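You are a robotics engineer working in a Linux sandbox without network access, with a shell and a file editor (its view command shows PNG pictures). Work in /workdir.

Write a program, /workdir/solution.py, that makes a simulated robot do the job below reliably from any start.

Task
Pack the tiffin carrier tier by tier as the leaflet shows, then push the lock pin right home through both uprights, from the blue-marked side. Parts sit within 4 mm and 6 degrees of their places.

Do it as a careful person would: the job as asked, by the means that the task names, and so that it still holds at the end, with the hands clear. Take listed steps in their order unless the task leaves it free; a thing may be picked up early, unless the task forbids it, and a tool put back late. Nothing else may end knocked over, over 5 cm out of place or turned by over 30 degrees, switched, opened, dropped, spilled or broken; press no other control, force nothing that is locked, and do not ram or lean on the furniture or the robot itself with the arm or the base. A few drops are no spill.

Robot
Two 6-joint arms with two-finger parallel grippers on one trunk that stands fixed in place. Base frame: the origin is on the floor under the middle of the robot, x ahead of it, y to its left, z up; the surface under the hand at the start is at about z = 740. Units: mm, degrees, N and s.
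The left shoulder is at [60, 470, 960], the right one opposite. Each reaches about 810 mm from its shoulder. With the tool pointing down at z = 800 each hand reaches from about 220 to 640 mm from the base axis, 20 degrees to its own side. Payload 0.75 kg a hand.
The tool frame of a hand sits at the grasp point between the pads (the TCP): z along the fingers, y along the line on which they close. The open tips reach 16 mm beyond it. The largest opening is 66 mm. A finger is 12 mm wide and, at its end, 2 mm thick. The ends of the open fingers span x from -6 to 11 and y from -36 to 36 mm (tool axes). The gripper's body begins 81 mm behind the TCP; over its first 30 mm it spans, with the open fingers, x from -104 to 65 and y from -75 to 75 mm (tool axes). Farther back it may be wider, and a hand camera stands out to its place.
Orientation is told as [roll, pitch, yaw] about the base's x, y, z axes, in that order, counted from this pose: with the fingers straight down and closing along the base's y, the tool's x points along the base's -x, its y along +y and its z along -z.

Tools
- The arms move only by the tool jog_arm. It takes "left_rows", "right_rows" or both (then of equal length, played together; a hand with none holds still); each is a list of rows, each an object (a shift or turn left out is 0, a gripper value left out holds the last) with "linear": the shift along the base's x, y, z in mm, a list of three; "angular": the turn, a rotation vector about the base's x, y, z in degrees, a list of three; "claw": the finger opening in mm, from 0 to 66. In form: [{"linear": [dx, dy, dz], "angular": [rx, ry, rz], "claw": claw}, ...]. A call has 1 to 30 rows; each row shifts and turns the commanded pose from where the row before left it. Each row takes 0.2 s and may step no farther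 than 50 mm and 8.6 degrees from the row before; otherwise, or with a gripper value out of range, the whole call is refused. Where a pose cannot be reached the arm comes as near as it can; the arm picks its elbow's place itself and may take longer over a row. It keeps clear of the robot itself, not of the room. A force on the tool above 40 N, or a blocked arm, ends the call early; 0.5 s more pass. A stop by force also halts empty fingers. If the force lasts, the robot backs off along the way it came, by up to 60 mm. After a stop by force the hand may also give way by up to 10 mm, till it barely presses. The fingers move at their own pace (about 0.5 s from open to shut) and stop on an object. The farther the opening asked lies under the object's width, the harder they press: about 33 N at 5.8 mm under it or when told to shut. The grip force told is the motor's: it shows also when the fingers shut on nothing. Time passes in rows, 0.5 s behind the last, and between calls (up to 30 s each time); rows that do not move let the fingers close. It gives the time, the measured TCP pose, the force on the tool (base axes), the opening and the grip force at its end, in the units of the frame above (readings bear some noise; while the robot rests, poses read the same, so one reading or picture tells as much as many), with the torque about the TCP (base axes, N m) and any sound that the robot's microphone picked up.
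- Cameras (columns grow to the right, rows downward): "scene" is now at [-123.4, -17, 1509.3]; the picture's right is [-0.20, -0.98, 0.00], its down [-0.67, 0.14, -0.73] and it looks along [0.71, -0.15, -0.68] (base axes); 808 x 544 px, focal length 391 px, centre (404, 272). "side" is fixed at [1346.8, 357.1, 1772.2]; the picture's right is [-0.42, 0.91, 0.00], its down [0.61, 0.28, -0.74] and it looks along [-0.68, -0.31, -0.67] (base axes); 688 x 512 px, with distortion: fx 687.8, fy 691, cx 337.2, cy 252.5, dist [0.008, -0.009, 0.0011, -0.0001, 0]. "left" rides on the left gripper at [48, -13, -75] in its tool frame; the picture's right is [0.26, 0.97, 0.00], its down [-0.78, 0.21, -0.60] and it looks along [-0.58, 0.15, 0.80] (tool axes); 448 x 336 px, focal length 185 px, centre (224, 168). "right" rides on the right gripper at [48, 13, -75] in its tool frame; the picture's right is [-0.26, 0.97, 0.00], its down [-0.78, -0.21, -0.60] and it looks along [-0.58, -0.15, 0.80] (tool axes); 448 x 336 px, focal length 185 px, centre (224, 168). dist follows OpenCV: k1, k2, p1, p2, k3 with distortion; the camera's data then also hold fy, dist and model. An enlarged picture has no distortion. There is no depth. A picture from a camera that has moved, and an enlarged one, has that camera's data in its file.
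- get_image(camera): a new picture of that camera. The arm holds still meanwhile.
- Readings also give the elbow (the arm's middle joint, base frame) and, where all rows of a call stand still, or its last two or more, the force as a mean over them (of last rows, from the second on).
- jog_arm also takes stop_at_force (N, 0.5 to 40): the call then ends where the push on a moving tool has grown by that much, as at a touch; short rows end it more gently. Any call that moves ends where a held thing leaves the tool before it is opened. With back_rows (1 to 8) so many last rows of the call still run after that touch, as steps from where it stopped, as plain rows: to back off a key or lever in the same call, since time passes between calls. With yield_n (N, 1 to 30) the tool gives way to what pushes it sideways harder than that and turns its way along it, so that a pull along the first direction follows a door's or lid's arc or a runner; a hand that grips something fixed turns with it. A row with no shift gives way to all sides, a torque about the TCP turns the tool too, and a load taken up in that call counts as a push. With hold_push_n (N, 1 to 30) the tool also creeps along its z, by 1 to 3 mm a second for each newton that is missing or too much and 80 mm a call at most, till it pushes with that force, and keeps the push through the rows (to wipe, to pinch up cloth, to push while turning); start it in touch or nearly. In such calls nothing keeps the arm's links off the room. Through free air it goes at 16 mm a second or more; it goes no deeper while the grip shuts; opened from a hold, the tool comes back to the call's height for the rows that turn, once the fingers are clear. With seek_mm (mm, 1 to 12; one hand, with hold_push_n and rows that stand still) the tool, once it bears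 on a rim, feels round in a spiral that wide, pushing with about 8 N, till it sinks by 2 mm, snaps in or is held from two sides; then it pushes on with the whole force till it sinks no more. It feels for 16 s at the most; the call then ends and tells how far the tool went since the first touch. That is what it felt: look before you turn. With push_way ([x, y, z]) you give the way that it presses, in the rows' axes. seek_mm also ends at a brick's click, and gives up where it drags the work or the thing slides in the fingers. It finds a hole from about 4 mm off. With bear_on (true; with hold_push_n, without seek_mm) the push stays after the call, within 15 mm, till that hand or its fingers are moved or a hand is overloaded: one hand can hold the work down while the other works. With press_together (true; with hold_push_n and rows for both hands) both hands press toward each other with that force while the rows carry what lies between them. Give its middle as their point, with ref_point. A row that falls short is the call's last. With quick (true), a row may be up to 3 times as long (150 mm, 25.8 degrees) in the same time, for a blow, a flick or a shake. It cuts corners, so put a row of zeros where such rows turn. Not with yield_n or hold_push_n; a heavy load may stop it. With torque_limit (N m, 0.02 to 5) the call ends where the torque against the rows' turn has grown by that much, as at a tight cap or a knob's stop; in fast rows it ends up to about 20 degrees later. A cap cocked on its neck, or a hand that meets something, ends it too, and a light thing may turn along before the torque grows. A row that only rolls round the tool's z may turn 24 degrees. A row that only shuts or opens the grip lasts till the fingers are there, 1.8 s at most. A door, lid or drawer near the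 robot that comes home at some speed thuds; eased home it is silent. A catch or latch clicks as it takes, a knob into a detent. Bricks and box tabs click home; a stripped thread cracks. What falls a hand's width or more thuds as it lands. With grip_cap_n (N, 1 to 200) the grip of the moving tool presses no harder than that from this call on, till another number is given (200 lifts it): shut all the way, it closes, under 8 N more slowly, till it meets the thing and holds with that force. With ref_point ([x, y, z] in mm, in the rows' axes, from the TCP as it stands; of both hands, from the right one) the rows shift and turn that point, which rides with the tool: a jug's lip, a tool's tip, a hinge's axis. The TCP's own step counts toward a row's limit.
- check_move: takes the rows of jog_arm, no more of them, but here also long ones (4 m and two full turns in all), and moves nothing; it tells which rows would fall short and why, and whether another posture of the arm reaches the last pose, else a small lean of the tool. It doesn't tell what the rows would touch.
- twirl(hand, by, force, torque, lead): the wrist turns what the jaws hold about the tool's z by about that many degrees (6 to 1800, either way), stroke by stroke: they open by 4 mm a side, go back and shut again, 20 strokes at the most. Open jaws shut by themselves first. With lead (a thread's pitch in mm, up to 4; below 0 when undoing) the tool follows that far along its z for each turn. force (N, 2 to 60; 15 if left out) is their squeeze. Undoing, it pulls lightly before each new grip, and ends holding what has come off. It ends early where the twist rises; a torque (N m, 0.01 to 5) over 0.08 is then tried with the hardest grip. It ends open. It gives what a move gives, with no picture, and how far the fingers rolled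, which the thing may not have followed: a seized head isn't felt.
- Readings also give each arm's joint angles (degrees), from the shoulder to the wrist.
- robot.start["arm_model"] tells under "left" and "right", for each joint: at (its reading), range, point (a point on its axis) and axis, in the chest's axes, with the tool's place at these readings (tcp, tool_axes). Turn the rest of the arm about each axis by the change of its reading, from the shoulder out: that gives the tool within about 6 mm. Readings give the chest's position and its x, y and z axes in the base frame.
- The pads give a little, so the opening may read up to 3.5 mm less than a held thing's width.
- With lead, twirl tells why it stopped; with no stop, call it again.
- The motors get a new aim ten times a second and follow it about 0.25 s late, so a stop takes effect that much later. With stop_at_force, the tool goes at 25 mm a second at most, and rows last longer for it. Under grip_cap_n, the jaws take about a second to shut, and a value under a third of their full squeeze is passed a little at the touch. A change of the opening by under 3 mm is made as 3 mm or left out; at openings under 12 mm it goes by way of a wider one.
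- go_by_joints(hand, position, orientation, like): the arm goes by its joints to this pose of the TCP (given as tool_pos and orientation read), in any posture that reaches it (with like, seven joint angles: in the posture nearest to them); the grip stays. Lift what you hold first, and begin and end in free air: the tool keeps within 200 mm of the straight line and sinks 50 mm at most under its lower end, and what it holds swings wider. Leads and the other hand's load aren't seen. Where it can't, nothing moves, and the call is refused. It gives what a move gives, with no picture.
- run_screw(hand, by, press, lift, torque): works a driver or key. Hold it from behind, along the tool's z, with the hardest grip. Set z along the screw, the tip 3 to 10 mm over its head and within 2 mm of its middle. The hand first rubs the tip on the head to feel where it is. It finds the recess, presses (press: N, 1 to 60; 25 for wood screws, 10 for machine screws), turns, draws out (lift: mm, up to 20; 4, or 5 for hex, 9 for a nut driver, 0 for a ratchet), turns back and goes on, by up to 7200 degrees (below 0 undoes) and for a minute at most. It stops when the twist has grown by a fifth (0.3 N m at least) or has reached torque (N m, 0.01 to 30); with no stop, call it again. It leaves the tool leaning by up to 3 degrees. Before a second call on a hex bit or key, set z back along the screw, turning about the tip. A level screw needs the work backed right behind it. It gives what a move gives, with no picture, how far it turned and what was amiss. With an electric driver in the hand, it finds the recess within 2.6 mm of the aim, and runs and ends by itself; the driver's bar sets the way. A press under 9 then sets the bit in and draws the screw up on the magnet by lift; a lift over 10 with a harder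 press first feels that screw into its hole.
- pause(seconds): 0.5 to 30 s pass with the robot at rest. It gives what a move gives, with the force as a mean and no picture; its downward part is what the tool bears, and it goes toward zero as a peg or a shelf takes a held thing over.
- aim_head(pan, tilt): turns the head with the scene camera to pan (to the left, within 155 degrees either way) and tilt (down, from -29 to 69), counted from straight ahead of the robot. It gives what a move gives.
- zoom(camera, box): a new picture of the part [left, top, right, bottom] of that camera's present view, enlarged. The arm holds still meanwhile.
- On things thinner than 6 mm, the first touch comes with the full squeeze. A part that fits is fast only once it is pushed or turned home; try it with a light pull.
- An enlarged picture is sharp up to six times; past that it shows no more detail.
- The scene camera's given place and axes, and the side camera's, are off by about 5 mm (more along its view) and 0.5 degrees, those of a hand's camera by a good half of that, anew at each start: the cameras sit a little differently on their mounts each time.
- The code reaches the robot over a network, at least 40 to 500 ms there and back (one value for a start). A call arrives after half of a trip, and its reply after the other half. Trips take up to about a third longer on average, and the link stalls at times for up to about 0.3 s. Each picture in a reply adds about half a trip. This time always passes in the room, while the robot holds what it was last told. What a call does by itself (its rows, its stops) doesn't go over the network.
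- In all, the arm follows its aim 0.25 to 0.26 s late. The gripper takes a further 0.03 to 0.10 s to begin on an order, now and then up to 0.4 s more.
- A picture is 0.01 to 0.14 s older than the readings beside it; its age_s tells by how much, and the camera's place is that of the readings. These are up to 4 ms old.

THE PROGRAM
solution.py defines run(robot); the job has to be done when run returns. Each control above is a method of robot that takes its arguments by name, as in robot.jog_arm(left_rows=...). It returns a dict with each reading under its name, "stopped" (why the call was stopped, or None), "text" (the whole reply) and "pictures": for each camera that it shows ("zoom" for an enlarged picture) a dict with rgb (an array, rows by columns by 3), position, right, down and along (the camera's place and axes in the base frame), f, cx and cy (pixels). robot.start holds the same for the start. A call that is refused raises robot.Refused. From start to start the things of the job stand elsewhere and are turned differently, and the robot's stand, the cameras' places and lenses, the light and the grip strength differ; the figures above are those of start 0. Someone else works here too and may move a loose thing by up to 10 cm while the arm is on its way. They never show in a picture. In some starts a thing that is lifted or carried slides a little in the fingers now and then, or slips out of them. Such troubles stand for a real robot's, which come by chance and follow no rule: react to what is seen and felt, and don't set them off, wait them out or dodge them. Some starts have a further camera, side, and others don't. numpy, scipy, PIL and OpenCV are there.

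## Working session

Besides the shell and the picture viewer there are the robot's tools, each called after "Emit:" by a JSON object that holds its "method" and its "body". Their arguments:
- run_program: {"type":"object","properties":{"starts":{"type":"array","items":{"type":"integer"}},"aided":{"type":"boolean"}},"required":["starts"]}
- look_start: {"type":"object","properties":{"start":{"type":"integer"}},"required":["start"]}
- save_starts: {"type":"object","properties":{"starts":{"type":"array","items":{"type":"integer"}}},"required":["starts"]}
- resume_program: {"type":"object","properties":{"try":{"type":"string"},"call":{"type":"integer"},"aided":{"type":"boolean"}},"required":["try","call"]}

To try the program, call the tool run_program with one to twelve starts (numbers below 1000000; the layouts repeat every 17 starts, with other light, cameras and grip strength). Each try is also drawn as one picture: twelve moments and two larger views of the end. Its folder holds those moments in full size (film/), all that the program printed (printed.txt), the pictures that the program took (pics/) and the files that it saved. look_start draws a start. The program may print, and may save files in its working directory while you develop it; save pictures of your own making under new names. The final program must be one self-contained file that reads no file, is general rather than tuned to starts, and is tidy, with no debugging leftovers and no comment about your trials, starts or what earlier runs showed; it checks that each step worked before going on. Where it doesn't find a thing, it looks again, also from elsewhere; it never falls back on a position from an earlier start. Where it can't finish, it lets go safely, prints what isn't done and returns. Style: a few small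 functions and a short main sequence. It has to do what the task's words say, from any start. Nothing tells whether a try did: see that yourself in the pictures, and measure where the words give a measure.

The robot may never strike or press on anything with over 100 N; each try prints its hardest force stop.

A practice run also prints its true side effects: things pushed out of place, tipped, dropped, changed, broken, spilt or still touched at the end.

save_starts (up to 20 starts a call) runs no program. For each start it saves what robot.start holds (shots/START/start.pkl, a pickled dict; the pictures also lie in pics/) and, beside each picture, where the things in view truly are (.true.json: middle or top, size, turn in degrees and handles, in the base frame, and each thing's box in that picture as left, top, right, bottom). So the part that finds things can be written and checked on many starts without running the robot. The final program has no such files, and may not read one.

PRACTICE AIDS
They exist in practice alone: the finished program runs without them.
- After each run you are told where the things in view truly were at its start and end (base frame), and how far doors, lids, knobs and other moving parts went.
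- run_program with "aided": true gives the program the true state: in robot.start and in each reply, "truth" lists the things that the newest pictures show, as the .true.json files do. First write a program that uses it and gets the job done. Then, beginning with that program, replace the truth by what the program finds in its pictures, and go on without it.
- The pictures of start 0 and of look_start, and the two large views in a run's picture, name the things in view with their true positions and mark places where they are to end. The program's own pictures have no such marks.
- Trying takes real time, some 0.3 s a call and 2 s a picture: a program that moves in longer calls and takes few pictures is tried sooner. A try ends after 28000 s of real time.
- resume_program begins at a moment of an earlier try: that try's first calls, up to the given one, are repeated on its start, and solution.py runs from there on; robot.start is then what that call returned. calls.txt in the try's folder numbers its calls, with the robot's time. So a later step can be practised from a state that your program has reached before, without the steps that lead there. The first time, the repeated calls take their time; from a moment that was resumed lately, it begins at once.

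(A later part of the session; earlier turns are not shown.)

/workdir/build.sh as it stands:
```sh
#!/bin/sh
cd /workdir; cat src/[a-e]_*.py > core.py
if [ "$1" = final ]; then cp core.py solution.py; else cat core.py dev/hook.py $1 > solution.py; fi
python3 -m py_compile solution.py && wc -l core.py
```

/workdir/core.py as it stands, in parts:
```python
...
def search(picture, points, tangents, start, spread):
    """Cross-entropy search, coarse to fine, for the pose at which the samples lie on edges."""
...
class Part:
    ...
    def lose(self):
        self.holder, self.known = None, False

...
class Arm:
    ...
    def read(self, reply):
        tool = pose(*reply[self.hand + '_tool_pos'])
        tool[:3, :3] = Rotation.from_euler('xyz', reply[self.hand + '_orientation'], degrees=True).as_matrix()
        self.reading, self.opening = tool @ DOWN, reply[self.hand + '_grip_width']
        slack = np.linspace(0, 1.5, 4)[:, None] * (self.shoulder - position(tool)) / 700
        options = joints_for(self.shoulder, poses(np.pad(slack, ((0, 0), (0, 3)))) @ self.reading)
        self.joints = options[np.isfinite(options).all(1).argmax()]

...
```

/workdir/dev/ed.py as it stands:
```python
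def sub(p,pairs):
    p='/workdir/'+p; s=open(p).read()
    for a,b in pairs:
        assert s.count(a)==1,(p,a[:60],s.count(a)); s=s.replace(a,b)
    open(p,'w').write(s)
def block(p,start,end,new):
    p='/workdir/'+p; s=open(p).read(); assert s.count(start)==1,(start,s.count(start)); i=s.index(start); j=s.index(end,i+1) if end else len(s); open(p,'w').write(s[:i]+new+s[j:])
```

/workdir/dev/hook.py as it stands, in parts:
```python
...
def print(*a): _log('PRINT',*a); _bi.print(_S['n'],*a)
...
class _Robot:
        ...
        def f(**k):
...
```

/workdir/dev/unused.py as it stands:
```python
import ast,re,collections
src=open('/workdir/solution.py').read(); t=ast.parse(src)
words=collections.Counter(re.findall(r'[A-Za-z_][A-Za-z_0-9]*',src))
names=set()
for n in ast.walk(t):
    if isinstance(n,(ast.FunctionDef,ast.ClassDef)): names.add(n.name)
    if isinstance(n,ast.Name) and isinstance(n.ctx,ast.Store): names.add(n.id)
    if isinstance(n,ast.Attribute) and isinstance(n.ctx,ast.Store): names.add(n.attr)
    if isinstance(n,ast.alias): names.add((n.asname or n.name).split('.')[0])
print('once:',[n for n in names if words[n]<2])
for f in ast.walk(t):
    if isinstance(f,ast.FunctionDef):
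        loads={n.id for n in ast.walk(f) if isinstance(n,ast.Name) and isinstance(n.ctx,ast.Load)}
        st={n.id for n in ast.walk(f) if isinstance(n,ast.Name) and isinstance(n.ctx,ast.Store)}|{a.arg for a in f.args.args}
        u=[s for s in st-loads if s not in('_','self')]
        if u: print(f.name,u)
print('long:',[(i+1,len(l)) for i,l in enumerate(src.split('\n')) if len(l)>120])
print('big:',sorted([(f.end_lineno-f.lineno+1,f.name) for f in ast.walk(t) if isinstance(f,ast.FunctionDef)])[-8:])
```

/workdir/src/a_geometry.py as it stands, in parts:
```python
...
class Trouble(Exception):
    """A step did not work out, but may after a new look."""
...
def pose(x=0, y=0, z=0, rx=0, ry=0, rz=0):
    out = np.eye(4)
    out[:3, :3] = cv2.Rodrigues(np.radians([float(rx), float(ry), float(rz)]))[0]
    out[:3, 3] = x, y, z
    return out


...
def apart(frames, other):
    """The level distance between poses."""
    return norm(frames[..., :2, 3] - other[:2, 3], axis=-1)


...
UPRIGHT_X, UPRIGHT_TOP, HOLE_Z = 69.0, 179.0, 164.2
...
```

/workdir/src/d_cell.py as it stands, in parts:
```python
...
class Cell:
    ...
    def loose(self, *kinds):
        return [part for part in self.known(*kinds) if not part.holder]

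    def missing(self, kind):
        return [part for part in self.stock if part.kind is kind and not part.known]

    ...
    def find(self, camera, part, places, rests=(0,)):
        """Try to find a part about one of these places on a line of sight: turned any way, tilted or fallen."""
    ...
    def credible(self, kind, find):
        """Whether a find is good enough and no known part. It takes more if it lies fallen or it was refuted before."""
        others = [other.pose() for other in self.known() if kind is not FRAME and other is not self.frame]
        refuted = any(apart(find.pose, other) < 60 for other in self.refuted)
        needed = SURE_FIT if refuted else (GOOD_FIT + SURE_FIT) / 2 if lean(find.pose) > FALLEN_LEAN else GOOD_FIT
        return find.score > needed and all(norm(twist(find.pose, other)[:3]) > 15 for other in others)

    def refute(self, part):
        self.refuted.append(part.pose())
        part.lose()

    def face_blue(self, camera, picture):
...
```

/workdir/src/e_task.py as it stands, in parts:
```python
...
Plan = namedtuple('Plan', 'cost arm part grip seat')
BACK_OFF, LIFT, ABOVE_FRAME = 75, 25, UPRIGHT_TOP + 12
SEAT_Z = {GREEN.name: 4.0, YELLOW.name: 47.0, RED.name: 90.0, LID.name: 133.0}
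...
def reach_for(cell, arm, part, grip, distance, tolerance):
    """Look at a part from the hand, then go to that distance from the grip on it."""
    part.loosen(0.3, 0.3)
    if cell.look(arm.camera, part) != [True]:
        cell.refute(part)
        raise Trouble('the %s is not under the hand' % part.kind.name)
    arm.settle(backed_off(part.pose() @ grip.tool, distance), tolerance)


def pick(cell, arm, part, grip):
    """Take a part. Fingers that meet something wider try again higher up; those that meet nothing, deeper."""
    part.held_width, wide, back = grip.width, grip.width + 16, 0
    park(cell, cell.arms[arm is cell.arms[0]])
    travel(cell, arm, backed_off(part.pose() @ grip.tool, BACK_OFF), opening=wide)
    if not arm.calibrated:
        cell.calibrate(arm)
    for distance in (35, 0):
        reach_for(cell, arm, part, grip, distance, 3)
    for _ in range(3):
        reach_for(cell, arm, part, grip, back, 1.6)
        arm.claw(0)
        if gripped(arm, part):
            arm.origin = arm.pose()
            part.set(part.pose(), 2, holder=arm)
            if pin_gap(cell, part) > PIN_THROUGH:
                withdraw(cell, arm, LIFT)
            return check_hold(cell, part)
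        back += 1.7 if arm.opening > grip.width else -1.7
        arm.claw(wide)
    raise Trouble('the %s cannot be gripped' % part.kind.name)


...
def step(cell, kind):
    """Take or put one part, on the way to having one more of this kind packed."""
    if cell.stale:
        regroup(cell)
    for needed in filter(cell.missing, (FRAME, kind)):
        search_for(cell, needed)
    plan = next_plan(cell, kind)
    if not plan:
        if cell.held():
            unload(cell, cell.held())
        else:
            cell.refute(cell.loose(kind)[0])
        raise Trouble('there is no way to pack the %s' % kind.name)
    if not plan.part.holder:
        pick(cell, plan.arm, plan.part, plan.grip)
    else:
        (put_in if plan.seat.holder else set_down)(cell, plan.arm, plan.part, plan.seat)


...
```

```bash
cd /workdir && time python3 dev/scores.py; grep -n "FAIR_FIT\|GOOD_FIT\|SURE_FIT" src/*.py; grep -n "^Kind\|^class Kind\|= Kind(" -A3 src/a_geometry.py
```

```text
('chutney pot', False, 'gone') 4 high [np.float64(0.32), np.float64(0.03), np.float64(0.01), np.float64(0.0)]
('chutney pot', False, 'here') 1849 low [np.float64(0.4), np.float64(0.43), np.float64(0.43), np.float64(0.43), np.float64(0.45), np.float64(0.49), np.float64(0.53), np.float64(0.53), np.float64(0.55), np.float64(0.55)] p1 0.59 p10 0.71
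('chutney pot', True, 'gone') 7 high [np.float64(0.67), np.float64(0.67), np.float64(0.66), np.float64(0.66), np.float64(0.66), np.float64(0.65), np.float64(0.58)]
('chutney pot', True, 'here') 1448 low [np.float64(0.58), np.float64(0.58), np.float64(0.58), np.float64(0.59), np.float64(0.6), np.float64(0.61), np.float64(0.61), np.float64(0.61), np.float64(0.62), np.float64(0.62)] p1 0.63 p10 0.69
('curry box', False, 'gone') 21 high [np.float64(0.8), np.float64(0.8), np.float64(0.78), np.float64(0.77), np.float64(0.73), np.float64(0.72), np.float64(0.71), np.float64(0.69), np.float64(0.37), np.float64(0.37)]
('curry box', False, 'here') 857 low [np.float64(0.59), np.float64(0.61), np.float64(0.61), np.float64(0.61), np.float64(0.61), np.float64(0.62), np.float64(0.62), np.float64(0.63), np.float64(0.63), np.float64(0.63)] p1 0.63 p10 0.70
('curry box', True, 'gone') 20 high [np.float64(0.82), np.float64(0.81), np.float64(0.8), np.float64(0.78), np.float64(0.73), np.float64(0.72), np.float64(0.72), np.float64(0.62), np.float64(0.61), np.float64(0.6)]
('curry box', True, 'here') 706 low [np.float64(0.57), np.float64(0.57), np.float64(0.57), np.float64(0.58), np.float64(0.58), np.float64(0.59), np.float64(0.59), np.float64(0.59), np.float64(0.59), np.float64(0.6)] p1 0.59 p10 0.70
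('frame', False, 'gone') 8 high [np.float64(0.59), np.float64(0.59), np.float64(0.55), np.float64(0.42), np.float64(0.41), np.float64(0.37), np.float64(0.36), np.float64(0.22)]
('frame', False, 'here') 2343 low [np.float64(0.43), np.float64(0.48), np.float64(0.5), np.float64(0.5), np.float64(0.51), np.float64(0.51), np.float64(0.52), np.float64(0.52), np.float64(0.53), np.float64(0.53)] p1 0.56 p10 0.65
('frame', True, 'gone') 2 high [np.float64(0.16), np.float64(0.12)]
('frame', True, 'here') 3308 low [np.float64(0.46), np.float64(0.55), np.float64(0.56), np.float64(0.56), np.float64(0.57), np.float64(0.57), np.float64(0.57), np.float64(0.57), np.float64(0.57), np.float64(0.58)] p1 0.64 p10 0.73
('green tier', False, 'gone') 1 high [np.float64(0.87)]
('green tier', False, 'here') 1045 low [np.float64(0.5), np.float64(0.55), np.float64(0.59), np.float64(0.59), np.float64(0.59), np.float64(0.59), np.float64(0.59), np.float64(0.59), np.float64(0.6), np.float64(0.61)] p1 0.61 p10 0.72
('green tier', True, 'here') 909 low [np.float64(0.59), np.float64(0.63), np.float64(0.64), np.float64(0.65), np.float64(0.65), np.float64(0.66), np.float64(0.68), np.float64(0.69), np.float64(0.69), np.float64(0.69)] p1 0.69 p10 0.77
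('lid', False, 'here') 388 low [np.float64(0.64), np.float64(0.66), np.float64(0.67), np.float64(0.68), np.float64(0.71), np.float64(0.71), np.float64(0.71), np.float64(0.71), np.float64(0.71), np.float64(0.71)] p1 0.71 p10 0.80
('lid', True, 'here') 422 low [np.float64(0.66), np.float64(0.8), np.float64(0.8), np.float64(0.81), np.float64(0.81), np.float64(0.81), np.float64(0.82), np.float64(0.82), np.float64(0.82), np.float64(0.82)] p1 0.81 p10 0.84
('lock pin', False, 'gone') 2 high [np.float64(0.6), np.float64(0.3)]
('lock pin', False, 'here') 617 low [np.float64(0.52), np.float64(0.56), np.float64(0.56), np.float64(0.59), np.float64(0.6), np.float64(0.6), np.float64(0.61), np.float64(0.62), np.float64(0.63), np.float64(0.63)] p1 0.61 p10 0.73
('lock pin', True, 'here') 636 low [np.float64(0.58), np.float64(0.58), np.float64(0.58), np.float64(0.58), np.float64(0.59), np.float64(0.59), np.float64(0.59), np.float64(0.59), np.float64(0.6), np.float64(0.6)] p1 0.59 p10 0.67
('red tier', False, 'gone') 2 high [np.float64(0.39), np.float64(0.31)]
('red tier', False, 'here') 1110 low [np.float64(0.6), np.float64(0.62), np.float64(0.63), np.float64(0.63), np.float64(0.64), np.float64(0.64), np.float64(0.65), np.float64(0.65), np.float64(0.65), np.float64(0.65)] p1 0.66 p10 0.74
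('red tier', True, 'gone') 2 high [np.float64(0.14), np.float64(0.14)]
('red tier', True, 'here') 1370 low [np.float64(0.57), np.float64(0.58), np.float64(0.59), np.float64(0.6), np.float64(0.63), np.float64(0.65), np.float64(0.65), np.float64(0.66), np.float64(0.66), np.float64(0.66)] p1 0.67 p10 0.76
('rice box', False, 'gone') 4 high [np.float64(0.39), np.float64(0.33), np.float64(0.3), np.float64(0.1)]
('rice box', False, 'here') 1157 low [np.float64(0.53), np.float64(0.53), np.float64(0.53), np.float64(0.54), np.float64(0.55), np.float64(0.56), np.float64(0.56), np.float64(0.57), np.float64(0.57), np.float64(0.58)] p1 0.59 p10 0.67
('rice box', True, 'gone') 14 high [np.float64(0.72), np.float64(0.62), np.float64(0.62), np.float64(0.61), np.float64(0.61), np.float64(0.61), np.float64(0.61), np.float64(0.6), np.float64(0.6), np.float64(0.6)]
('rice box', True, 'here') 699 low [np.float64(0.56), np.float64(0.57), np.float64(0.57), np.float64(0.58), np.float64(0.58), np.float64(0.58), np.float64(0.59), np.float64(0.59), np.float64(0.59), np.float64(0.59)] p1 0.59 p10 0.66
('yellow tier', False, 'here') 1398 low [np.float64(0.6), np.float64(0.62), np.float64(0.62), np.float64(0.63), np.float64(0.64), np.float64(0.64), np.float64(0.64), np.float64(0.64), np.float64(0.65), np.float64(0.66)] p1 0.68 p10 0.75
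('yellow tier', True, 'here') 1340 low [np.float64(0.58), np.float64(0.61), np.float64(0.61), np.float64(0.64), np.float64(0.64), np.float64(0.66), np.float64(0.67), np.float64(0.68), np.float64(0.69), np.float64(0.69)] p1 0.71 p10 0.79
[(np.float64(0.4), '023_start37', 430, False), (np.float64(0.43), '023_start37', 387, False), (np.float64(0.43), '031_start67', 357, False), (np.float64(0.43), '031_start71', 447, False), (np.float64(0.45), '023_start37', 405, False), (np.float64(0.49), '027_start0', 53, True), (np.float64(0.53), '027_start0', 55, True), (np.float64(0.53), '039_start102', 109, False), (np.float64(0.55), '023_start37', 426, True), (np.float64(0.55), '023_start37', 431, True), (np.float64(0.55), '023_start64', 431, True), (np.float64(0.56), '032_start85', 257, True), (np.float64(0.57), '023_start37', 401, True), (np.float64(0.57), '031_start71', 448, True)]
src/b_vision.py:9:FAIR_FIT, GOOD_FIT, SURE_FIT = 0.46, 0.56, 0.68
src/b_vision.py:197:    if best.count and (best.score < SURE_FIT or np.trace(spread - fit_floor(start)) > 12):
src/d_cell.py:71:            if fit.score < GOOD_FIT:
src/d_cell.py:76:        if fit.score < (GOOD_FIT if jumped else FAIR_FIT):
src/d_cell.py:95:        if fit.score > SURE_FIT:
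src/d_cell.py:135:        needed = SURE_FIT if refuted else (GOOD_FIT + SURE_FIT) / 2 if lean(find.pose) > FALLEN_LEAN else GOOD_FIT
350:Kind = namedtuple('Kind', 'name count shape colour blob turn freedom grips falls fallen_grips', defaults=[(), []])
351-PALE, STEEL = (0.3, -0.15, 0.3), (0.25, -0.17, 0.35)
352-COLOUR_SLACK = {PALE: (0.25, 0.09, 0.12), STEEL: (0.35, 0.11, 0.11)}
353-ANY, ROUND, FLAT = np.ones(6), np.array([1, 1, 1, 1, 1, 0.01]), np.array([1, 1, 0.01, 0.01, 0.01, 1])
354:FRAME = Kind('frame', 1, frame_shape(), STEEL, (58, 4), 180, ANY, upright_grips())
355:GREEN = Kind('green tier', 1, tier_shape([0]), (-0.38, -0.68, 0.04), (62, 36), 180, ANY, wall_grips())
356-YELLOW = GREEN._replace(name='yellow tier', shape=tier_shape([0, 90]), colour=(-0.25, 0.02, -0.65))
357-RED = GREEN._replace(name='red tier', colour=(-0.75, 0.73, 0.18))
358:LID = Kind('lid', 1, lid_shape(), PALE, (58, 14), 1, ROUND, knob_grips(17, 26))
359:RICE = Kind('rice box', 2, box_shape(), PALE, (30, 26), 360, ANY, knob_grips(29, 15),
360-            (90, -90, 145, -150), fallen_box_grips())
361-CURRY = RICE._replace(name='curry box', colour=(-0.31, 0.29, -0.49))
362:POT = Kind('chutney pot', 4, pot_shape(), (-0.46, -0.48, -0.42), (21, 26), 1, ROUND, knob_grips(29, 15),
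363-           (90, 140, 180), fallen_pot_grips())
364:PIN = Kind('lock pin', 1, pin_shape(), (-0.48, -0.66, 0.84), (13, 21), 360, np.roll(ROUND, -2), pin_grips())
365-TIERS = (GREEN, YELLOW, RED)
366-KINDS = (FRAME, GREEN, YELLOW, RED, LID, CURRY, RICE, POT, PIN)
real	0m3.699s
user	0m3.698s
sys	0m0.083s
```

View /tmp/m.png

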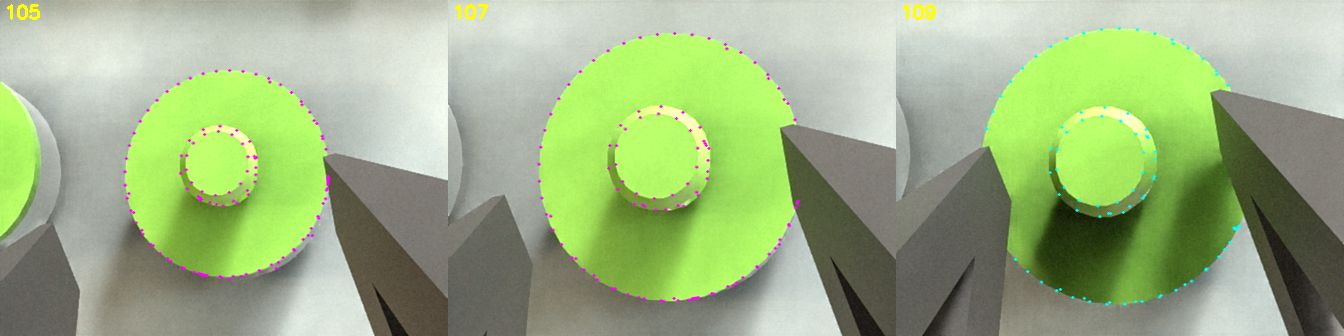

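```bash
cd /workdir && cat > /tmp/e1.py <<'EOF'
import sys; sys.path.insert(0,'dev')
from ed import sub
sub('src/d_cell.py',[
("""        refuted = any(apart(find.pose, other) < 60 for other in self.refuted)
""","""        refuted = sum(apart(find.pose, other) < reach for other in self.refuted for reach in (25, 60)) > 1
"""),
("""    def refute(self, part):
        self.refuted.append(part.pose())
        part.lose()
""","""    def forget(self, part, refuted):
        \"\"\"Take a part as missing. Refuted means that it may never have been there.\"\"\"
        self.refuted += [part.pose()] * refuted
        part.lose()
""")])
sub('src/e_task.py',[
("BACK_OFF, LIFT, ABOVE_FRAME = 75, 25, UPRIGHT_TOP + 12","BACK_OFF, HOVER, LIFT, ABOVE_FRAME = 75, 35, 25, UPRIGHT_TOP + 12"),
("""        cell.refute(part)
        raise Trouble('the %s is not under""","""        cell.forget(part, refuted=distance == HOVER)
        raise Trouble('the %s is not under"""),
("    for distance in (35, 0):\n","    for distance in (HOVER, 0):\n"),
("            cell.refute(cell.loose(kind)[0])","            cell.forget(cell.loose(kind)[0], refuted=True)"),
])
EOF
python3 /tmp/e1.py; grep -n "refute" src/*.py dev/hook.py; cat dev/sum.py; python3 dev/sum.py 032 | cut -c1-260
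```

```text
src/d_cell.py:18:        self.refuted, self.first_view = [], None
src/d_cell.py:132:        """Whether a find is good enough and no known part. It takes more if it lies fallen or it was refuted before."""
src/d_cell.py:134:        refuted = sum(apart(find.pose, other) < reach for other in self.refuted for reach in (25, 60)) > 1
src/d_cell.py:135:        needed = SURE_FIT if refuted else (GOOD_FIT + SURE_FIT) / 2 if lean(find.pose) > FALLEN_LEAN else GOOD_FIT
src/d_cell.py:138:    def forget(self, part, refuted):
src/d_cell.py:140:        self.refuted += [part.pose()] * refuted
src/e_task.py:340:        cell.forget(part, refuted=distance == HOVER)
src/e_task.py:535:            cell.forget(cell.loose(kind)[0], refuted=True)
import sys,glob,re
for d in sorted(glob.glob('/workdir/runs/%s_*'%sys.argv[1]),key=lambda d:int(d.split('start')[1])):
    try: L=open(d+'/log.txt').read().split('\n')
    except Exception as e: print(d,e); continue
    print('==',d[14:],L[-2][:60])
    for l in L:
        if 'PRINT' in l or 'Error' in l or 'SEATED' in l and 'False' in l or 'TEXT' in l: print('   ',re.sub(r' TRUE.*|; the commanded.*','',l)[:150])
== 032_start72 647 1370 END real 1263 cpu 190
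    647 1370 PRINT The carrier is packed and locked.
== 032_start74 670 1226 END real 1242 cpu 186
    670 1226 PRINT The carrier is packed and locked.
== 032_start79 581 1050 END real 1162 cpu 184
    325  587 TEXT ['stopped in row 7 (right hand): the held thing left the tool
    326  588 PRINT Looking again: the right arm was stopped: stopped in row 7 (right hand): the held thing left the tool
    415  766 PRINT Looking again: the curry box is not under the hand
    581 1050 PRINT The carrier is packed and locked.
== 032_start80 727 1459 END real 1356 cpu 216
    399  801 SEATED chutney pot False [ 2.2 -4.7  0.2 -0.2  0.3  0.3]
    399  801 PRINT Looking again: the chutney pot is not seated
    727 1459 PRINT The carrier is packed and locked.
== 032_start81 538 1179 END real 1168 cpu 172
    538 1179 PRINT The carrier is packed and locked.
== 032_start82 651 1146 END real 1168 cpu 170
    651 1146 PRINT The carrier is packed and locked.
== 032_start83 669 1242 END real 1301 cpu 211
    471  900 TEXT ['stopped in row 9 (left hand): the held thing left the tool
    472  901 PRINT Looking again: the left arm was stopped: stopped in row 9 (left hand): the held thing left the tool
    669 1242 PRINT The carrier is packed and locked.
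== 032_start84 613 1085 END real 1150 cpu 174
    364  664 PRINT Looking again: the chutney pot is not under the hand
    613 1085 PRINT The carrier is packed and locked.
== 032_start85 571 1058 END real 1133 cpu 174
    571 1058 PRINT The carrier is packed and locked.
== 032_start86 681 1173 END real 1231 cpu 193
    681 1173 PRINT The carrier is packed and locked.
== 032_start87 637 1370 END real 1248 cpu 190
    236  506 TEXT ['stopped in row 7 (left hand): the held thing left the tool
    237  508 PRINT Looking again: the left arm was stopped: stopped in row 7 (left hand): the held thing left the tool
    397  851 TEXT ['stopped in row 8 (right hand): the held thing left the tool
    398  853 PRINT Looking again: the right arm was stopped: stopped in row 8 (right hand): the held thing left the tool
    637 1370 PRINT The carrier is packed and locked.
== 032_start88 773 1343 END real 1376 cpu 247
    295  513 TEXT ['stopped in row 7 (left hand): the held thing left the tool
    296  514 PRINT Looking again: the left arm was stopped: stopped in row 7 (left hand): the held thing left the tool
    621 1079 TEXT ['stopped in row 4 (right hand): the held thing left the tool
    622 1080 PRINT Looking again: the right arm was stopped: stopped in row 4 (right hand): the held thing left the tool
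    729 1276 PRINT Looking again: the lock pin cannot be lined up
    773 1343 PRINT The carrier is packed and locked.
```

```bash
cd /workdir && cat > /tmp/e2.py <<'EOF'
import sys; sys.path.insert(0,'dev')
from ed import sub
sub('src/d_cell.py',[
("""        refuted = sum(apart(find.pose, other) < reach for other in self.refuted for reach in (25, 60)) > 1
""","""        nearest, second, *_ = sorted([apart(find.pose, other) for other in self.refuted] + [np.inf] * 2)
        refuted = nearest < 25 or second < 60
""")])
EOF
python3 /tmp/e2.py; cat dev/check.py; tail -25 runs/032_start80/log.txt | cut -c1-220; grep -h SEATED runs/032_start8[01]/log.txt | cut -c1-200 | head -70; ls dev
```

```text
import sys,numpy as np
# rows: start; then x y z yaw for frame, green, rice x2, yellow, pot x4, red, curry x2, lid, pin
N='frame green rice rice yellow pot pot pot pot red curry curry lid pin'.split()
Z=dict(green=768,rice=767,yellow=811,pot=810,red=854,curry=853,lid=886,pin=903)
for l in sys.stdin:
    if not l.strip(): continue
    s,r=l.split(':'); v=np.array([[float(x) for x in p.split()] for p in r.split(';')]); f=v[0]; a=np.radians(f[3]); R=np.array([[np.cos(a),np.sin(a)],[-np.sin(a),np.cos(a)]])
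    worst=(0,''); wa=(0,'')
    for n,p in zip(N[1:],v[1:]):
        q=R@(p[:2]-f[:2]); d=(p[3]-f[3]+90)%180-90
        t={'rice':(0,29.2*np.sign(q[1])),'curry':(0,29.2*np.sign(q[1])),'pot':24*np.sign(q),'pin':(5.5,0)}.get(n,(0,0))
        e=np.linalg.norm(np.r_[q-t,p[2]-Z[n]]); worst=max(worst,(e,n))
        if n not in('pot','lid','pin'): wa=max(wa,(abs(d),n))
        if n=='pin': pin=q
    print(s,'worst %.1f mm (%s), %.0f deg (%s); pin along %.1f'%(*worst,*wa,pin[0]))
719 1439    right/red tier None sc 0.00 n 0 d [-0. -0.  0.  0.  0.  0.] err [ 0.1  1.8 -0. ] h0.3 l0.1/0
719 1439    right/lock pin True sc 0.82 n 110 d [ 0.3 -0.1 -0.6 -0.   0.2 -0. ] err [ 1.3  2.4 -1.3] h-66.7 l1.1/91
720 1439    scene/frame True sc 0.83 n 151 d [-1.   0.3 -1.1 -0.  -0.   0.1] err [0.1 2.5 0.5] h0.2 l0.1/0
720 1439    scene/red tier True sc 0.85 n 96 d [ 0.  -0.2  0.4 -0.  -0.3 -0.1] err [ 0.3  2.5 -0. ] h0.3 l0.1/0
720 1439    scene/lock pin True sc 0.81 n 64 d [-0.6  0.   0.8  0.  -0.2 -0.1] err [ 1.1  2.3 -0.2] h-66.7 l0.8/91
720 1439 seated lock pin True [0.2 0.5 0.5 0.3 0.6 0.1] TRUE [([347.0, 41.0, 829.0], -120.0, 0, [740.0, 919.0]), ([343.0, 37.0, 904.0], 127.0, 91, [890.0, 918.0])]
720 1439 LET_GO lock pin
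721 1442  claw 42 41.6
722 1446  move right 11 to [307.  -28.2 964. ] miss [ 0.7 -0.   0.5] [0.1 0.  0.1] q [61. 30. 65. -2. 84. -0.] F [0.2, 0.2, -5.6] o 41.6
723 1446    right/frame True sc 0.57 0.53 0.53 n 164 d [ 0.   0.2 -0.3  0.3  0.3 -0.3] err [0.  2.4 0.5] h0.2 l0.1/0
723 1446    right/red tier True sc 0.80 n 40 d [-1.   0.3 -1.6 -0.3 -0.   0.7] err [ 0.3  2.3 -0. ] h0.7 l0.1/0
723 1446    right/lock pin True sc 0.80 n 122 d [-4.   1.4 -1.6 -0.  -0.   0.1] err [0.5 2.  1.5] h-156.7 l0.1/90
724 1446    scene/frame True sc 0.82 n 169 d [-0.4  0.2 -1.  -0.   0.1 -0.2] err [0.3 2.7 0.5] h0.4 l0.1/0
724 1446    scene/red tier True sc 0.83 n 98 d [-0.   0.1 -0.1 -0.  -0.3 -0.3] err [ 0.5  2.7 -0. ] h0.4 l0.1/0
724 1446    scene/lock pin True sc 0.81 n 129 d [ 0.3 -0.8 -2.2 -0.  -0.2  0.1] err [0.4 2.1 1. ] h-156.8 l0.3/90
724 1446 SEATED lock pin True [-0.6  1.5 -0.7 -0.  -0.4 -0.2] TRUE [([347.0, 41.0, 829.0], -120.0, 0, [740.0, 919.0]), ([343.0, 37.0, 903.0], -143.0, 90, [891.0, 915.0])]
724 1446 PARK
724 1446 PARK
724 1446   tight 0
726 1459  move right 43 to [ 209.5 -595.7 1086.8] miss [-0.3  4.7 -2.1] [-0.1 -0.5 -0.1] q [-40. -38. 118.  -1.  90.  -1.] F [4.3, -1.3, 4.1] o 41.6
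727 1459    scene/frame True sc 0.81 n 184 d [-0.3  0.5 -1.  -0.  -0.  -0.1] err [0.3 2.7 0.5] h0.3 l0.1/0
727 1459    scene/lid True sc 0.86 n 145 d [ 0.3  1.  -0.4  0.1  0.   0. ] err [ 1.5  2.9 -0. ] h0.0 l0.1/0
727 1459    scene/lock pin True sc 0.79 n 134 d [ 0.5 -1.2 -1.9 -0.  -0.1  0.1] err [0.3 2.1 1. ] h-156.8 l0.3/90
727 1459 PRINT The carrier is packed and locked.
727 1459 END real 1356 cpu 216
183  349 SEATED green tier True [ 0.6  0.3  0.1  0.  -0.1  0.5] TRUE [([346.0, 40.0, 829.0], -120.0, 0, [740.0, 919.0]), ([346.0, 41.0, 768.0], -119.0, 0, [744.0, 792.0])]
217  416 SEATED rice box True [-0.3 -1.8  0.  -0.3 -0.2  0.1] TRUE [([346.0, 40.0, 829.0], -120.0, 0, [740.0, 919.0]), ([322.0, 54.0, 767.0], 61.0, 0, [750.0, 784.0])]
298  582 SEATED rice box True [-0.5  0.9 -0.  -0.  -0.  -0.2] TRUE [([346.0, 40.0, 829.0], -120.0, 0, [740.0, 919.0]), ([322.0, 54.0, 767.0], 61.0, 0, [750.0, 784.0]), ([373.0, 26.0, 767.0], -120.0, 0
333  653 SEATED yellow tier True [ 0.1  0.6  0.2 -0.1 -0.1  0.2] TRUE [([346.0, 40.0, 829.0], -120.0, 0, [740.0, 919.0]), ([347.0, 40.0, 811.0], 60.0, 0, [787.0, 835.0])]
367  725 SEATED chutney pot True [ 2.4 -1.1  0.1 -0.3  0.3 -0.1] TRUE [([346.0, 40.0, 829.0], -120.0, 0, [740.0, 919.0]), ([358.0, 7.0, 810.0], -73.0, 0, [793.0, 827.0])]
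399  801 SEATED chutney pot False [ 2.2 -4.7  0.2 -0.2  0.3  0.3] TRUE [([346.0, 40.0, 829.0], -120.0, 0, [740.0, 919.0]), ([358.0, 7.0, 810.0], -73.0, 0, [793.0, 827.0]), ([383.0, 45.0, 810.0], 49.0,
445  895 SEATED chutney pot True [ 1.  -0.6  0.1 -0.2  0.4 -0.2] TRUE [([346.0, 40.0, 829.0], -120.0, 0, [740.0, 919.0]), ([358.0, 7.0, 810.0], -73.0, 0, [793.0, 827.0]), ([380.0, 48.0, 810.0], 47.0, 
483  968 SEATED chutney pot True [ 0.6 -0.6  0.3 -0.3 -0.1  0.1] TRUE [([346.0, 40.0, 829.0], -120.0, 0, [740.0, 919.0]), ([358.0, 7.0, 810.0], -73.0, 0, [793.0, 827.0]), ([338.0, 73.0, 810.0], -45.0,
519 1043 SEATED chutney pot True [-0.3  0.1  0.1  0.7  0.1 -0.1] TRUE [([346.0, 40.0, 829.0], -120.0, 0, [740.0, 919.0]), ([358.0, 7.0, 810.0], -73.0, 0, [793.0, 827.0]), ([314.0, 31.0, 810.0], 105.0,
552 1119 SEATED red tier True [ 0.3  0.1  0.2 -0.1  0.   0.5] TRUE [([346.0, 40.0, 829.0], -120.0, 0, [740.0, 919.0]), ([346.0, 40.0, 854.0], -120.0, 0, [830.0, 878.0])]
591 1198 SEATED curry box True [0.2 0.8 0.1 0.4 0.1 0.1] TRUE [([346.0, 40.0, 829.0], -120.0, 0, [740.0, 919.0]), ([372.0, 25.0, 853.0], -120.0, 0, [836.0, 870.0])]
627 1259 SEATED curry box True [-0.2 -0.8  0.8 -0.  -0.3  0.6] TRUE [([346.0, 40.0, 829.0], -120.0, 0, [740.0, 919.0]), ([322.0, 54.0, 853.0], 60.0, 0, [836.0, 870.0]), ([372.0, 25.0, 853.0], -120.0, 
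662 1334 SEATED lid True [ 0.3  0.3  0.5  0.2 -0.1  0.2] TRUE [([346.0, 40.0, 829.0], -120.0, 0, [740.0, 919.0]), ([347.0, 40.0, 886.0], -154.0, 0, [873.0, 899.0])]
724 1446 SEATED lock pin True [-0.6  1.5 -0.7 -0.  -0.4 -0.2] TRUE [([347.0, 41.0, 829.0], -120.0, 0, [740.0, 919.0]), ([343.0, 37.0, 903.0], -143.0, 90, [891.0, 915.0])]
102  211 SEATED green tier True [-0.9 -0.1  0.  -0.1 -0.1  0.8] TRUE [([328.0, -16.0, 829.0], -105.0, 0, [740.0, 919.0]), ([328.0, -15.0, 768.0], -104.0, 0, [744.0, 792.0])]
141  299 SEATED rice box True [-0.1  0.8  0.3  0.2  0.3 -0.4] TRUE [([328.0, -16.0, 829.0], -105.0, 0, [740.0, 919.0]), ([357.0, -23.0, 767.0], -105.0, 0, [750.0, 784.0])]
179  379 SEATED rice box True [ 0.4 -0.9  0.1 -0.8 -0.2  0. ] TRUE [([328.0, -16.0, 829.0], -105.0, 0, [740.0, 919.0]), ([357.0, -23.0, 767.0], -105.0, 0, [750.0, 784.0]), ([301.0, -8.0, 767.0], 75.0,
219  465 SEATED yellow tier True [-0.  -0.8  0.1  0.   0.1 -0. ] TRUE [([328.0, -16.0, 829.0], -105.0, 0, [740.0, 919.0]), ([329.0, -16.0, 811.0], -105.0, 0, [787.0, 835.0])]
255  557 SEATED chutney pot True [1.1 1.2 0.  0.2 0.4 0.1] TRUE [([328.0, -16.0, 829.0], -105.0, 0, [740.0, 919.0]), ([359.0, 2.0, 810.0], -21.0, 0, [793.0, 827.0])]
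285  626 SEATED chutney pot True [-0.3  0.   0.2 -0.2  0.   0.1] TRUE [([328.0, -16.0, 829.0], -105.0, 0, [740.0, 919.0]), ([311.0, 13.0, 810.0], -15.0, 0, [793.0, 827.0]), ([359.0, 2.0, 810.0], -21.0
315  691 SEATED chutney pot True [ 0.2 -0.3  0.1  0.1 -0.   0.1] TRUE [([328.0, -16.0, 829.0], -105.0, 0, [740.0, 919.0]), ([311.0, 13.0, 810.0], -15.0, 0, [793.0, 827.0]), ([345.0, -45.0, 810.0], 75.
356  784 SEATED chutney pot True [ 0.9  0.8  0.3 -0.2 -0.5 -0.4] TRUE [([328.0, -16.0, 829.0], -105.0, 0, [740.0, 919.0]), ([300.0, -33.0, 810.0], -26.0, 0, [793.0, 827.0]), ([311.0, 13.0, 810.0], -15
394  869 SEATED red tier True [ 0.3  1.   0.3 -0.1 -0.1 -0.1] TRUE [([328.0, -16.0, 829.0], -105.0, 0, [740.0, 919.0]), ([329.0, -17.0, 854.0], -105.0, 0, [830.0, 878.0])]
425  937 SEATED curry box True [-0.5  0.1  0.1 -0.4  0.1  0.1] TRUE [([328.0, -16.0, 829.0], -105.0, 0, [740.0, 919.0]), ([357.0, -23.0, 853.0], -105.0, 0, [836.0, 870.0])]
455  996 SEATED curry box True [ 0.1 -0.9  0.  -0.  -0.  -0.1] TRUE [([328.0, -16.0, 829.0], -105.0, 0, [740.0, 919.0]), ([301.0, -9.0, 853.0], 75.0, 0, [836.0, 870.0]), ([357.0, -23.0, 853.0], -105.0
487 1066 SEATED lid True [ 1.1  0.7  0.1  0.2 -0.3 -0. ] TRUE [([328.0, -16.0, 829.0], -105.0, 0, [740.0, 919.0]), ([329.0, -16.0, 886.0], -135.0, 0, [873.0, 899.0])]
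535 1166 SEATED lock pin True [-0.3  0.9 -0.5  0.2  0.4 -0.9] TRUE [([328.0, -16.0, 829.0], -105.0, 0, [740.0, 919.0]), ([327.0, -22.0, 903.0], -129.0, 90, [891.0, 915.0])]
acc.py
an1.py
an2.py
an3.py
an4.py
an5.py
an6.py
an7.py
an8.py
ba.py
ba2.py
base.py
blobb.py
cellio.py
check.py
col.py
col2.py
e1.py
e2.py
e3.py
e4.py
e5.py
e6.py
e7.py
ed.py
f1.py
fake.py
far.py
far2.py
feat.py
findb.py
findv.py
fing.py
hook.py
jumps.py
lay.py
lid2.py
lid3.py
m1.py
moved.py
plot.py
r1.py
r2.py
r3.py
r4.py
rep.py
right.py
room.py
s.sh
scale.py
scores.py
servo.py
shapefit.py
slide.py
strange.py
stretch.py
sum.py
t1.py
topple.py
unused.py
vis.py
```

```bash
cd /workdir && cat dev/hook.py
```

```text
# ---- development logging
import time as _time, traceback as _tb, pickle as _pk, builtins as _bi
np.set_printoptions(precision=1,suppress=True,linewidth=220)
_L=open('log.txt','w'); _S=dict(n=0,truth={},pic=None,t=0,data=None,cell=None,fits=[],draw=[])
def _log(*a): _bi.print('%3d %4.0f'%(_S['n'],_S['t']),*a,file=_L,flush=True)
def print(*a): _log('PRINT',*a); _bi.print(_S['n'],*a)
_N={'frame':'tiffin frame','lid':'tiffin lid'}
def _true(part):
    T=part.pose(); k=part.kind; c=T@np.r_[{'frame':(0,0,89.5),'lid':(0,0,13),'rice box':(0,3.1,17),'curry box':(0,3.1,17),'chutney pot':(0,0,17),'lock pin':(78,0,0)}.get(k.name,(0,0,24)),1]
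    ts=_S['truth'].get(_N.get(k.name,k.name))
    if not ts: return 'at %s h%.0f l%.0f'%(position(T),heading(T),lean(T))
    t=min(ts,key=lambda t:norm(t['centre']-c[:3])); m=180 if 'tier' in k.name else 360
    return 'err %s h%.1f l%.1f/%d'%(c[:3]-t['centre'],((heading(T)-t['yaw']+m/2)%m-m/2)*(k.turn>1),lean(T),t['tilt'])
def _flush():
    if _S['data'] is None: return
    im=_S['data']['rgb'].astype(float); im=np.ascontiguousarray((np.clip(im/max(np.percentile(im,98),1),0,1)**.8*255).astype(np.uint8))
    if _S['draw']:
        for u,ok in _S['draw']:
            for p in u-.5: cv2.circle(im,tuple(int(v) for v in np.round(p*16)),14,(255,0,255) if ok else (0,255,255),-1,cv2.LINE_AA,4)
        cv2.putText(im,str(_S['pic']),(4,18),0,.6,(255,255,0),2); cv2.imwrite('o%04d.jpg'%_S['pic'],im[...,::-1],[1,80])
    _S['draw']=[]; _S['data']=None
class _Robot:
    def __init__(s,r): s.r=r; s.start=r.start; s.Refused=r.Refused
    def __getattr__(s,name):
        def f(**k):
            r=getattr(s.r,name)(**k); _S['n']+=1; _S['t']=r.get('t',_S['t'])
            if r.get('truth'):
                d={}
                for t in r['truth']: d.setdefault(t['name'],[]).append(t)
                _S['truth'].update(d)
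            if r['pictures'] and name in('zoom','get_image'):
                _flush(); _S['data']=list(r['pictures'].values())[0]; _S['pic']=_S['n']
            if name=='jog_arm':
                ex=[l for l in r['text'].split('\n') if not l.startswith(('left_','right_','chest','head','t:','left j','right j','taken'))]
                if ex: _log('TEXT',ex)
                h='left' if 'left_rows' in k else 'right'; _S['F']=r[h+'_force']
            return r
        return f
def _wrap(obj,name,before=None,after=None):
    f=obj[name] if isinstance(obj,dict) else getattr(obj,name)
    def g(*a,**k):
        if before: before(*a,**k)
        r=f(*a,**k)
        if after: after(r,*a,**k)
        return r
    obj.__setitem__(name,g) if isinstance(obj,dict) else setattr(obj,name,g)
_G=globals()
_fs=fit_shape
def fit_shape(picture,shape,start,spread,blockers,solid=True):
    r=_fs(picture,shape,start,spread,blockers,solid)
    _S['fits'].append((r,picture,shape,start,spread,blockers,solid)); return r
def _show(tag,ok,part=None,camera=None):
    F=_S['fits']; _S['fits']=[]
    if not F: return
    r,pic,shape,start,spread,blockers,solid=max(F,key=lambda f:f[0].score)
    P,_=visible(pic,shape,r.pose,blockers+[(shape,r.pose)]*solid); _S['draw'].append((pic.project(apply(r.pose,P)),ok))
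    _log('  ',tag,ok,'sc',' '.join('%.2f'%x for x in sorted([f[0].score for f in F])[::-1][:3]),'n',r.count,'d',twist(start,r.pose),_true(part) if part else '')
    names={id(k.shape):k.name for k in KINDS}
    _REC.append(dict(pic=_S['pic'],tag=tag,ok=ok,kind=names.get(id(shape)),start=start,spread=spread,pose=r.pose,score=r.score,blockers=[(names.get(id(s)) or s.tag,T) for s,T in blockers],truth=dict(_S['truth']),cam=camera.pose() if camera else None,f=pic.focal,c=pic.centre))
_REC=[]
_hs=hand_shape
def hand_shape(o,f=False):
    s=_hs(o,f); s.tag=(o,f); return s
forearm_shape().tag='forearm'
def _dump(cell,name):
    st=dict(stock=[(p.known,p.known and p.pose(),p.holder and (p.holder.hand if isinstance(p.holder,Arm) else cell.stock.index(p.holder)),p.moves) for p in cell.stock],fences=cell.fences,
        arms=[(a.joints,a.opening,[cell.belief[k].copy() for k in a.keys()]) for a in cell.arms],view=cell.view and (cell.view.picture.rgb.astype(np.uint8),cell.view.picture.focal,cell.view.picture.centre,cell.view.camera,{cell.stock.index(p):np.packbits(o) for p,o in cell.view.outlines.items()}))
    _pk.dump(st,open(name,'wb'))
_wrap(Cell,'measure',after=lambda r,s,c,p,part:_show('%s/%s'%(c.name,part.kind.name),r,part,c))
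_wrap(Cell,'find',after=lambda r,s,c,part,places,*a:_show('find %s %s %s x%d'%(c.name,part.kind.name,places[0],len(places)),bool(r),part if r else None,c))
_wrap(Cell,'calibrate',after=lambda r,s,arm:_show('fingers',arm.calibrated))
_wrap(Cell,'__init__',after=lambda r,s,robot:_S.update(cell=s))
_wrap(Cell,'survey',after=lambda r,s:(_log('SURVEY missing',[p.kind.name for p in s.stock if not p.known],'fences',len(s.fences)),_dump(s,'cell%04d.pkl'%_S['n'])))
_wrap(Arm,'follow',after=lambda r,s,path,free=True:_log(' move',s.hand,len(path),'to',position(s.pose()),'miss',position(s.pose())-position(s.pose_at(path[-1])),twist(s.pose_at(path[-1]),s.pose())[3:],'q',s.joints.round(),'F',_S['F'],'o',s.opening))
_SERVO=[]
_wrap(Arm,'follow',before=lambda s,path,free=True:_S.update(b=dict(j0=s.joints.copy(),way0=s.way.copy(),trim0=s.trim.copy())),after=lambda r,s,path,free=True:_SERVO.append(dict(_S['b'],n=_S['n'],hand=s.hand,path=np.array(path),free=free,j1=s.joints.copy(),way1=s.way.copy(),aim=joints_for(s.shoulder,s.aim),held=(_S['cell'].held(s) or None) and _S['cell'].held(s).kind.name,F=_S['F'])))
_wrap(Arm,'claw',after=lambda r,s,o:_log(' claw',o,s.opening))
def _pl(p): return p and ('%.1f'%p.cost,p.part.kind.name,p.arm.hand,'lean %.0f'%(180-lean(p.grip.tool)),p.grip.width,position(p.part.pose()),position(seat_pose(p.seat,p.part)),'%.0f'%heading(seat_pose(p.seat,p.part)),'in' if p.seat.holder else 'table %.1f'%p.seat.cost)
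_wrap(_G,'choose',after=lambda p,cell,parts,seats,*a,**k:_log('  choose',parts[0].kind.name,len(seats),_pl(p),k or ''))
_wrap(_G,'next_plan',before=lambda *a:_S.update(c0=_time.process_time()),after=lambda p,cell,kind:(_log('PLAN',_pl(p),'cpu %.0f'%(_time.process_time()-_S['c0'])),(not p or p.cost>5) and _dump(cell,'cell%04d.pkl'%_S['n'])))
_wrap(_G,'tightness',after=lambda r,*a:_log('  tight %.0f'%r))
_wrap(_G,'seated',after=lambda r,part,seat,**k:_log('SEATED' if k['sideways']<6 else 'seated',part.kind.name,r,twist(seat_pose(seat,part),part.pose()),'TRUE',[(t['centre'],t['yaw'],t['tilt'],t['foot_top_z']) for n in ('tiffin frame',_N.get(part.kind.name,part.kind.name)) for t in _S['truth'].get(n,[]) if norm(t['centre'][:2]-position(part.pose())[:2])<90]))
for _n in('pick','put_in','set_down','let_go','regroup','park','line_up','unload','search_for'): _wrap(_G,_n,before=lambda *a,_n=_n,**k:_log(_n.upper(),*[x.kind.name if isinstance(x,Part) else x for x in a if isinstance(x,(Part,int,float))]))
_run=run
def run(robot):
    t0=_time.time(); c0=_time.process_time()
    try: _run(_Robot(robot))
    except BaseException:
        _log(_tb.format_exc()); _bi.print(_tb.format_exc()[-120:])
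    _flush(); _pk.dump(_REC,open('rec.pkl','wb')); _pk.dump(_SERVO,open('servo.pkl','wb')); _log('END real %.0f cpu %.0f'%(_time.time()-t0,_time.process_time()-c0))
```

```bash
cd /workdir && cat > dev/drift.py <<'EOF'
import glob,re,numpy as np,sys
rows=[]
for d in sorted(glob.glob('runs/02[5-9]_start*')+glob.glob('runs/03[0-4]_start*')+glob.glob('runs/04*_start*')):
    try: L=open(d+'/log.txt').read().split('\n')
    except Exception: continue
    for kind in ('rice box','curry box','chutney pot'):
        first={}; last={}
        for l in L:
            if 'SEATED '+kind+' True' in l and 'TRUE [(' in l:
                T=eval(l.split('TRUE ')[1]); f=T[0]; a=np.radians(f[1]); R=np.array([[np.cos(a),np.sin(a)],[-np.sin(a),np.cos(a)]])
                bel=np.array(re.search(r'True \[(.*?)\]',l).group(1).split(),float)
                for p in T[1:]:
                    q=R@(np.array(p[0][:2])-f[0][:2]); t=24*np.sign(q) if 'pot' in kind else np.array([0,29.2*np.sign(q[1])])
                    if np.linalg.norm(q-t)>12: continue
                    k=tuple(t); first.setdefault(k,(q-t,np.linalg.norm(bel[:2]))); last[k]=q-t
        for k in first: rows.append((np.linalg.norm(last[k]),np.linalg.norm(first[k][0]),first[k][1],np.linalg.norm(last[k]-first[k][0]),kind,d[5:]))
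rows.sort(reverse=True)
print(len(rows))
for r in rows[:22]: print('last %.1f first %.1f believed %.1f drift %.1f'%r[:4],*r[4:])
for kind in ('box','pot'):
    v=np.array([r[:4] for r in rows if kind in r[4]]); print(kind,len(v),np.percentile(v,(50,90,99),axis=0).round(1).T.tolist())
EOF
python3 dev/drift.py
```

```text
201
last 3.4 first 3.4 believed 2.2 drift 0.0 chutney pot 031_start70
last 3.2 first 2.4 believed 0.9 drift 1.0 rice box 034_start111
last 3.2 first 3.2 believed 2.6 drift 0.0 chutney pot 032_start80
last 2.7 first 2.7 believed 1.3 drift 0.0 curry box 032_start86
last 2.6 first 2.6 believed 1.3 drift 0.0 chutney pot 034_start111
last 2.6 first 2.6 believed 1.7 drift 0.0 chutney pot 032_start72
last 2.5 first 2.5 believed 1.6 drift 0.0 rice box 032_start83
last 2.4 first 2.4 believed 1.9 drift 0.0 chutney pot 032_start87
last 2.4 first 2.4 believed 1.0 drift 0.0 chutney pot 032_start79
last 2.4 first 2.4 believed 0.8 drift 0.0 curry box 032_start83
last 2.3 first 2.3 believed 1.0 drift 0.0 rice box 034_start103
last 2.3 first 2.3 believed 1.6 drift 0.0 rice box 031_start73
last 2.2 first 2.2 believed 1.8 drift 0.0 chutney pot 031_start69
last 2.2 first 2.2 believed 1.6 drift 0.0 chutney pot 032_start86
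last 2.2 first 3.2 believed 2.2 drift 1.0 chutney pot 032_start79
last 2.1 first 2.1 believed 1.5 drift 0.0 chutney pot 032_start85
last 2.0 first 2.0 believed 1.2 drift 0.0 chutney pot 032_start83
last 2.0 first 2.0 believed 1.1 drift 0.0 rice box 032_start85
last 1.9 first 1.9 believed 2.0 drift 0.0 chutney pot 031_start78
last 1.9 first 1.9 believed 1.3 drift 0.0 rice box 031_start77
last 1.9 first 1.9 believed 1.6 drift 0.0 chutney pot 032_start81
last 1.9 first 1.9 believed 0.5 drift 0.0 rice box 032_start72
box 101 [[1.0, 1.8, 2.7], [1.0, 1.8, 2.5], [0.8, 1.4, 2.1], [0.0, 0.0, 1.0]]
pot 100 [[1.1, 2.0, 3.2], [1.1, 2.1, 3.2], [0.8, 1.6, 2.2], [0.0, 0.0, 1.0]]
```

```bash
cd /workdir && ./build.sh && python3 dev/unused.py
```

```text
1740 core.py
once: ['__getitem__', '__getattr__']
long: [(1751, 189), (1758, 135), (1761, 134), (1776, 140), (1799, 160), (1801, 276), (1808, 187), (1809, 298), (1812, 155), (1815, 163), (1816, 249), (1818, 386), (1820, 269), (1822, 222), (1824, 359), (1825, 242), (1832, 164)]
big: [(19, 'measure'), (19, 'packing_plan'), (19, 'seats_for'), (19, 'tier_shape'), (20, 'find'), (21, 'frame_plan'), (21, 'pick'), (22, 'sweep')]
```

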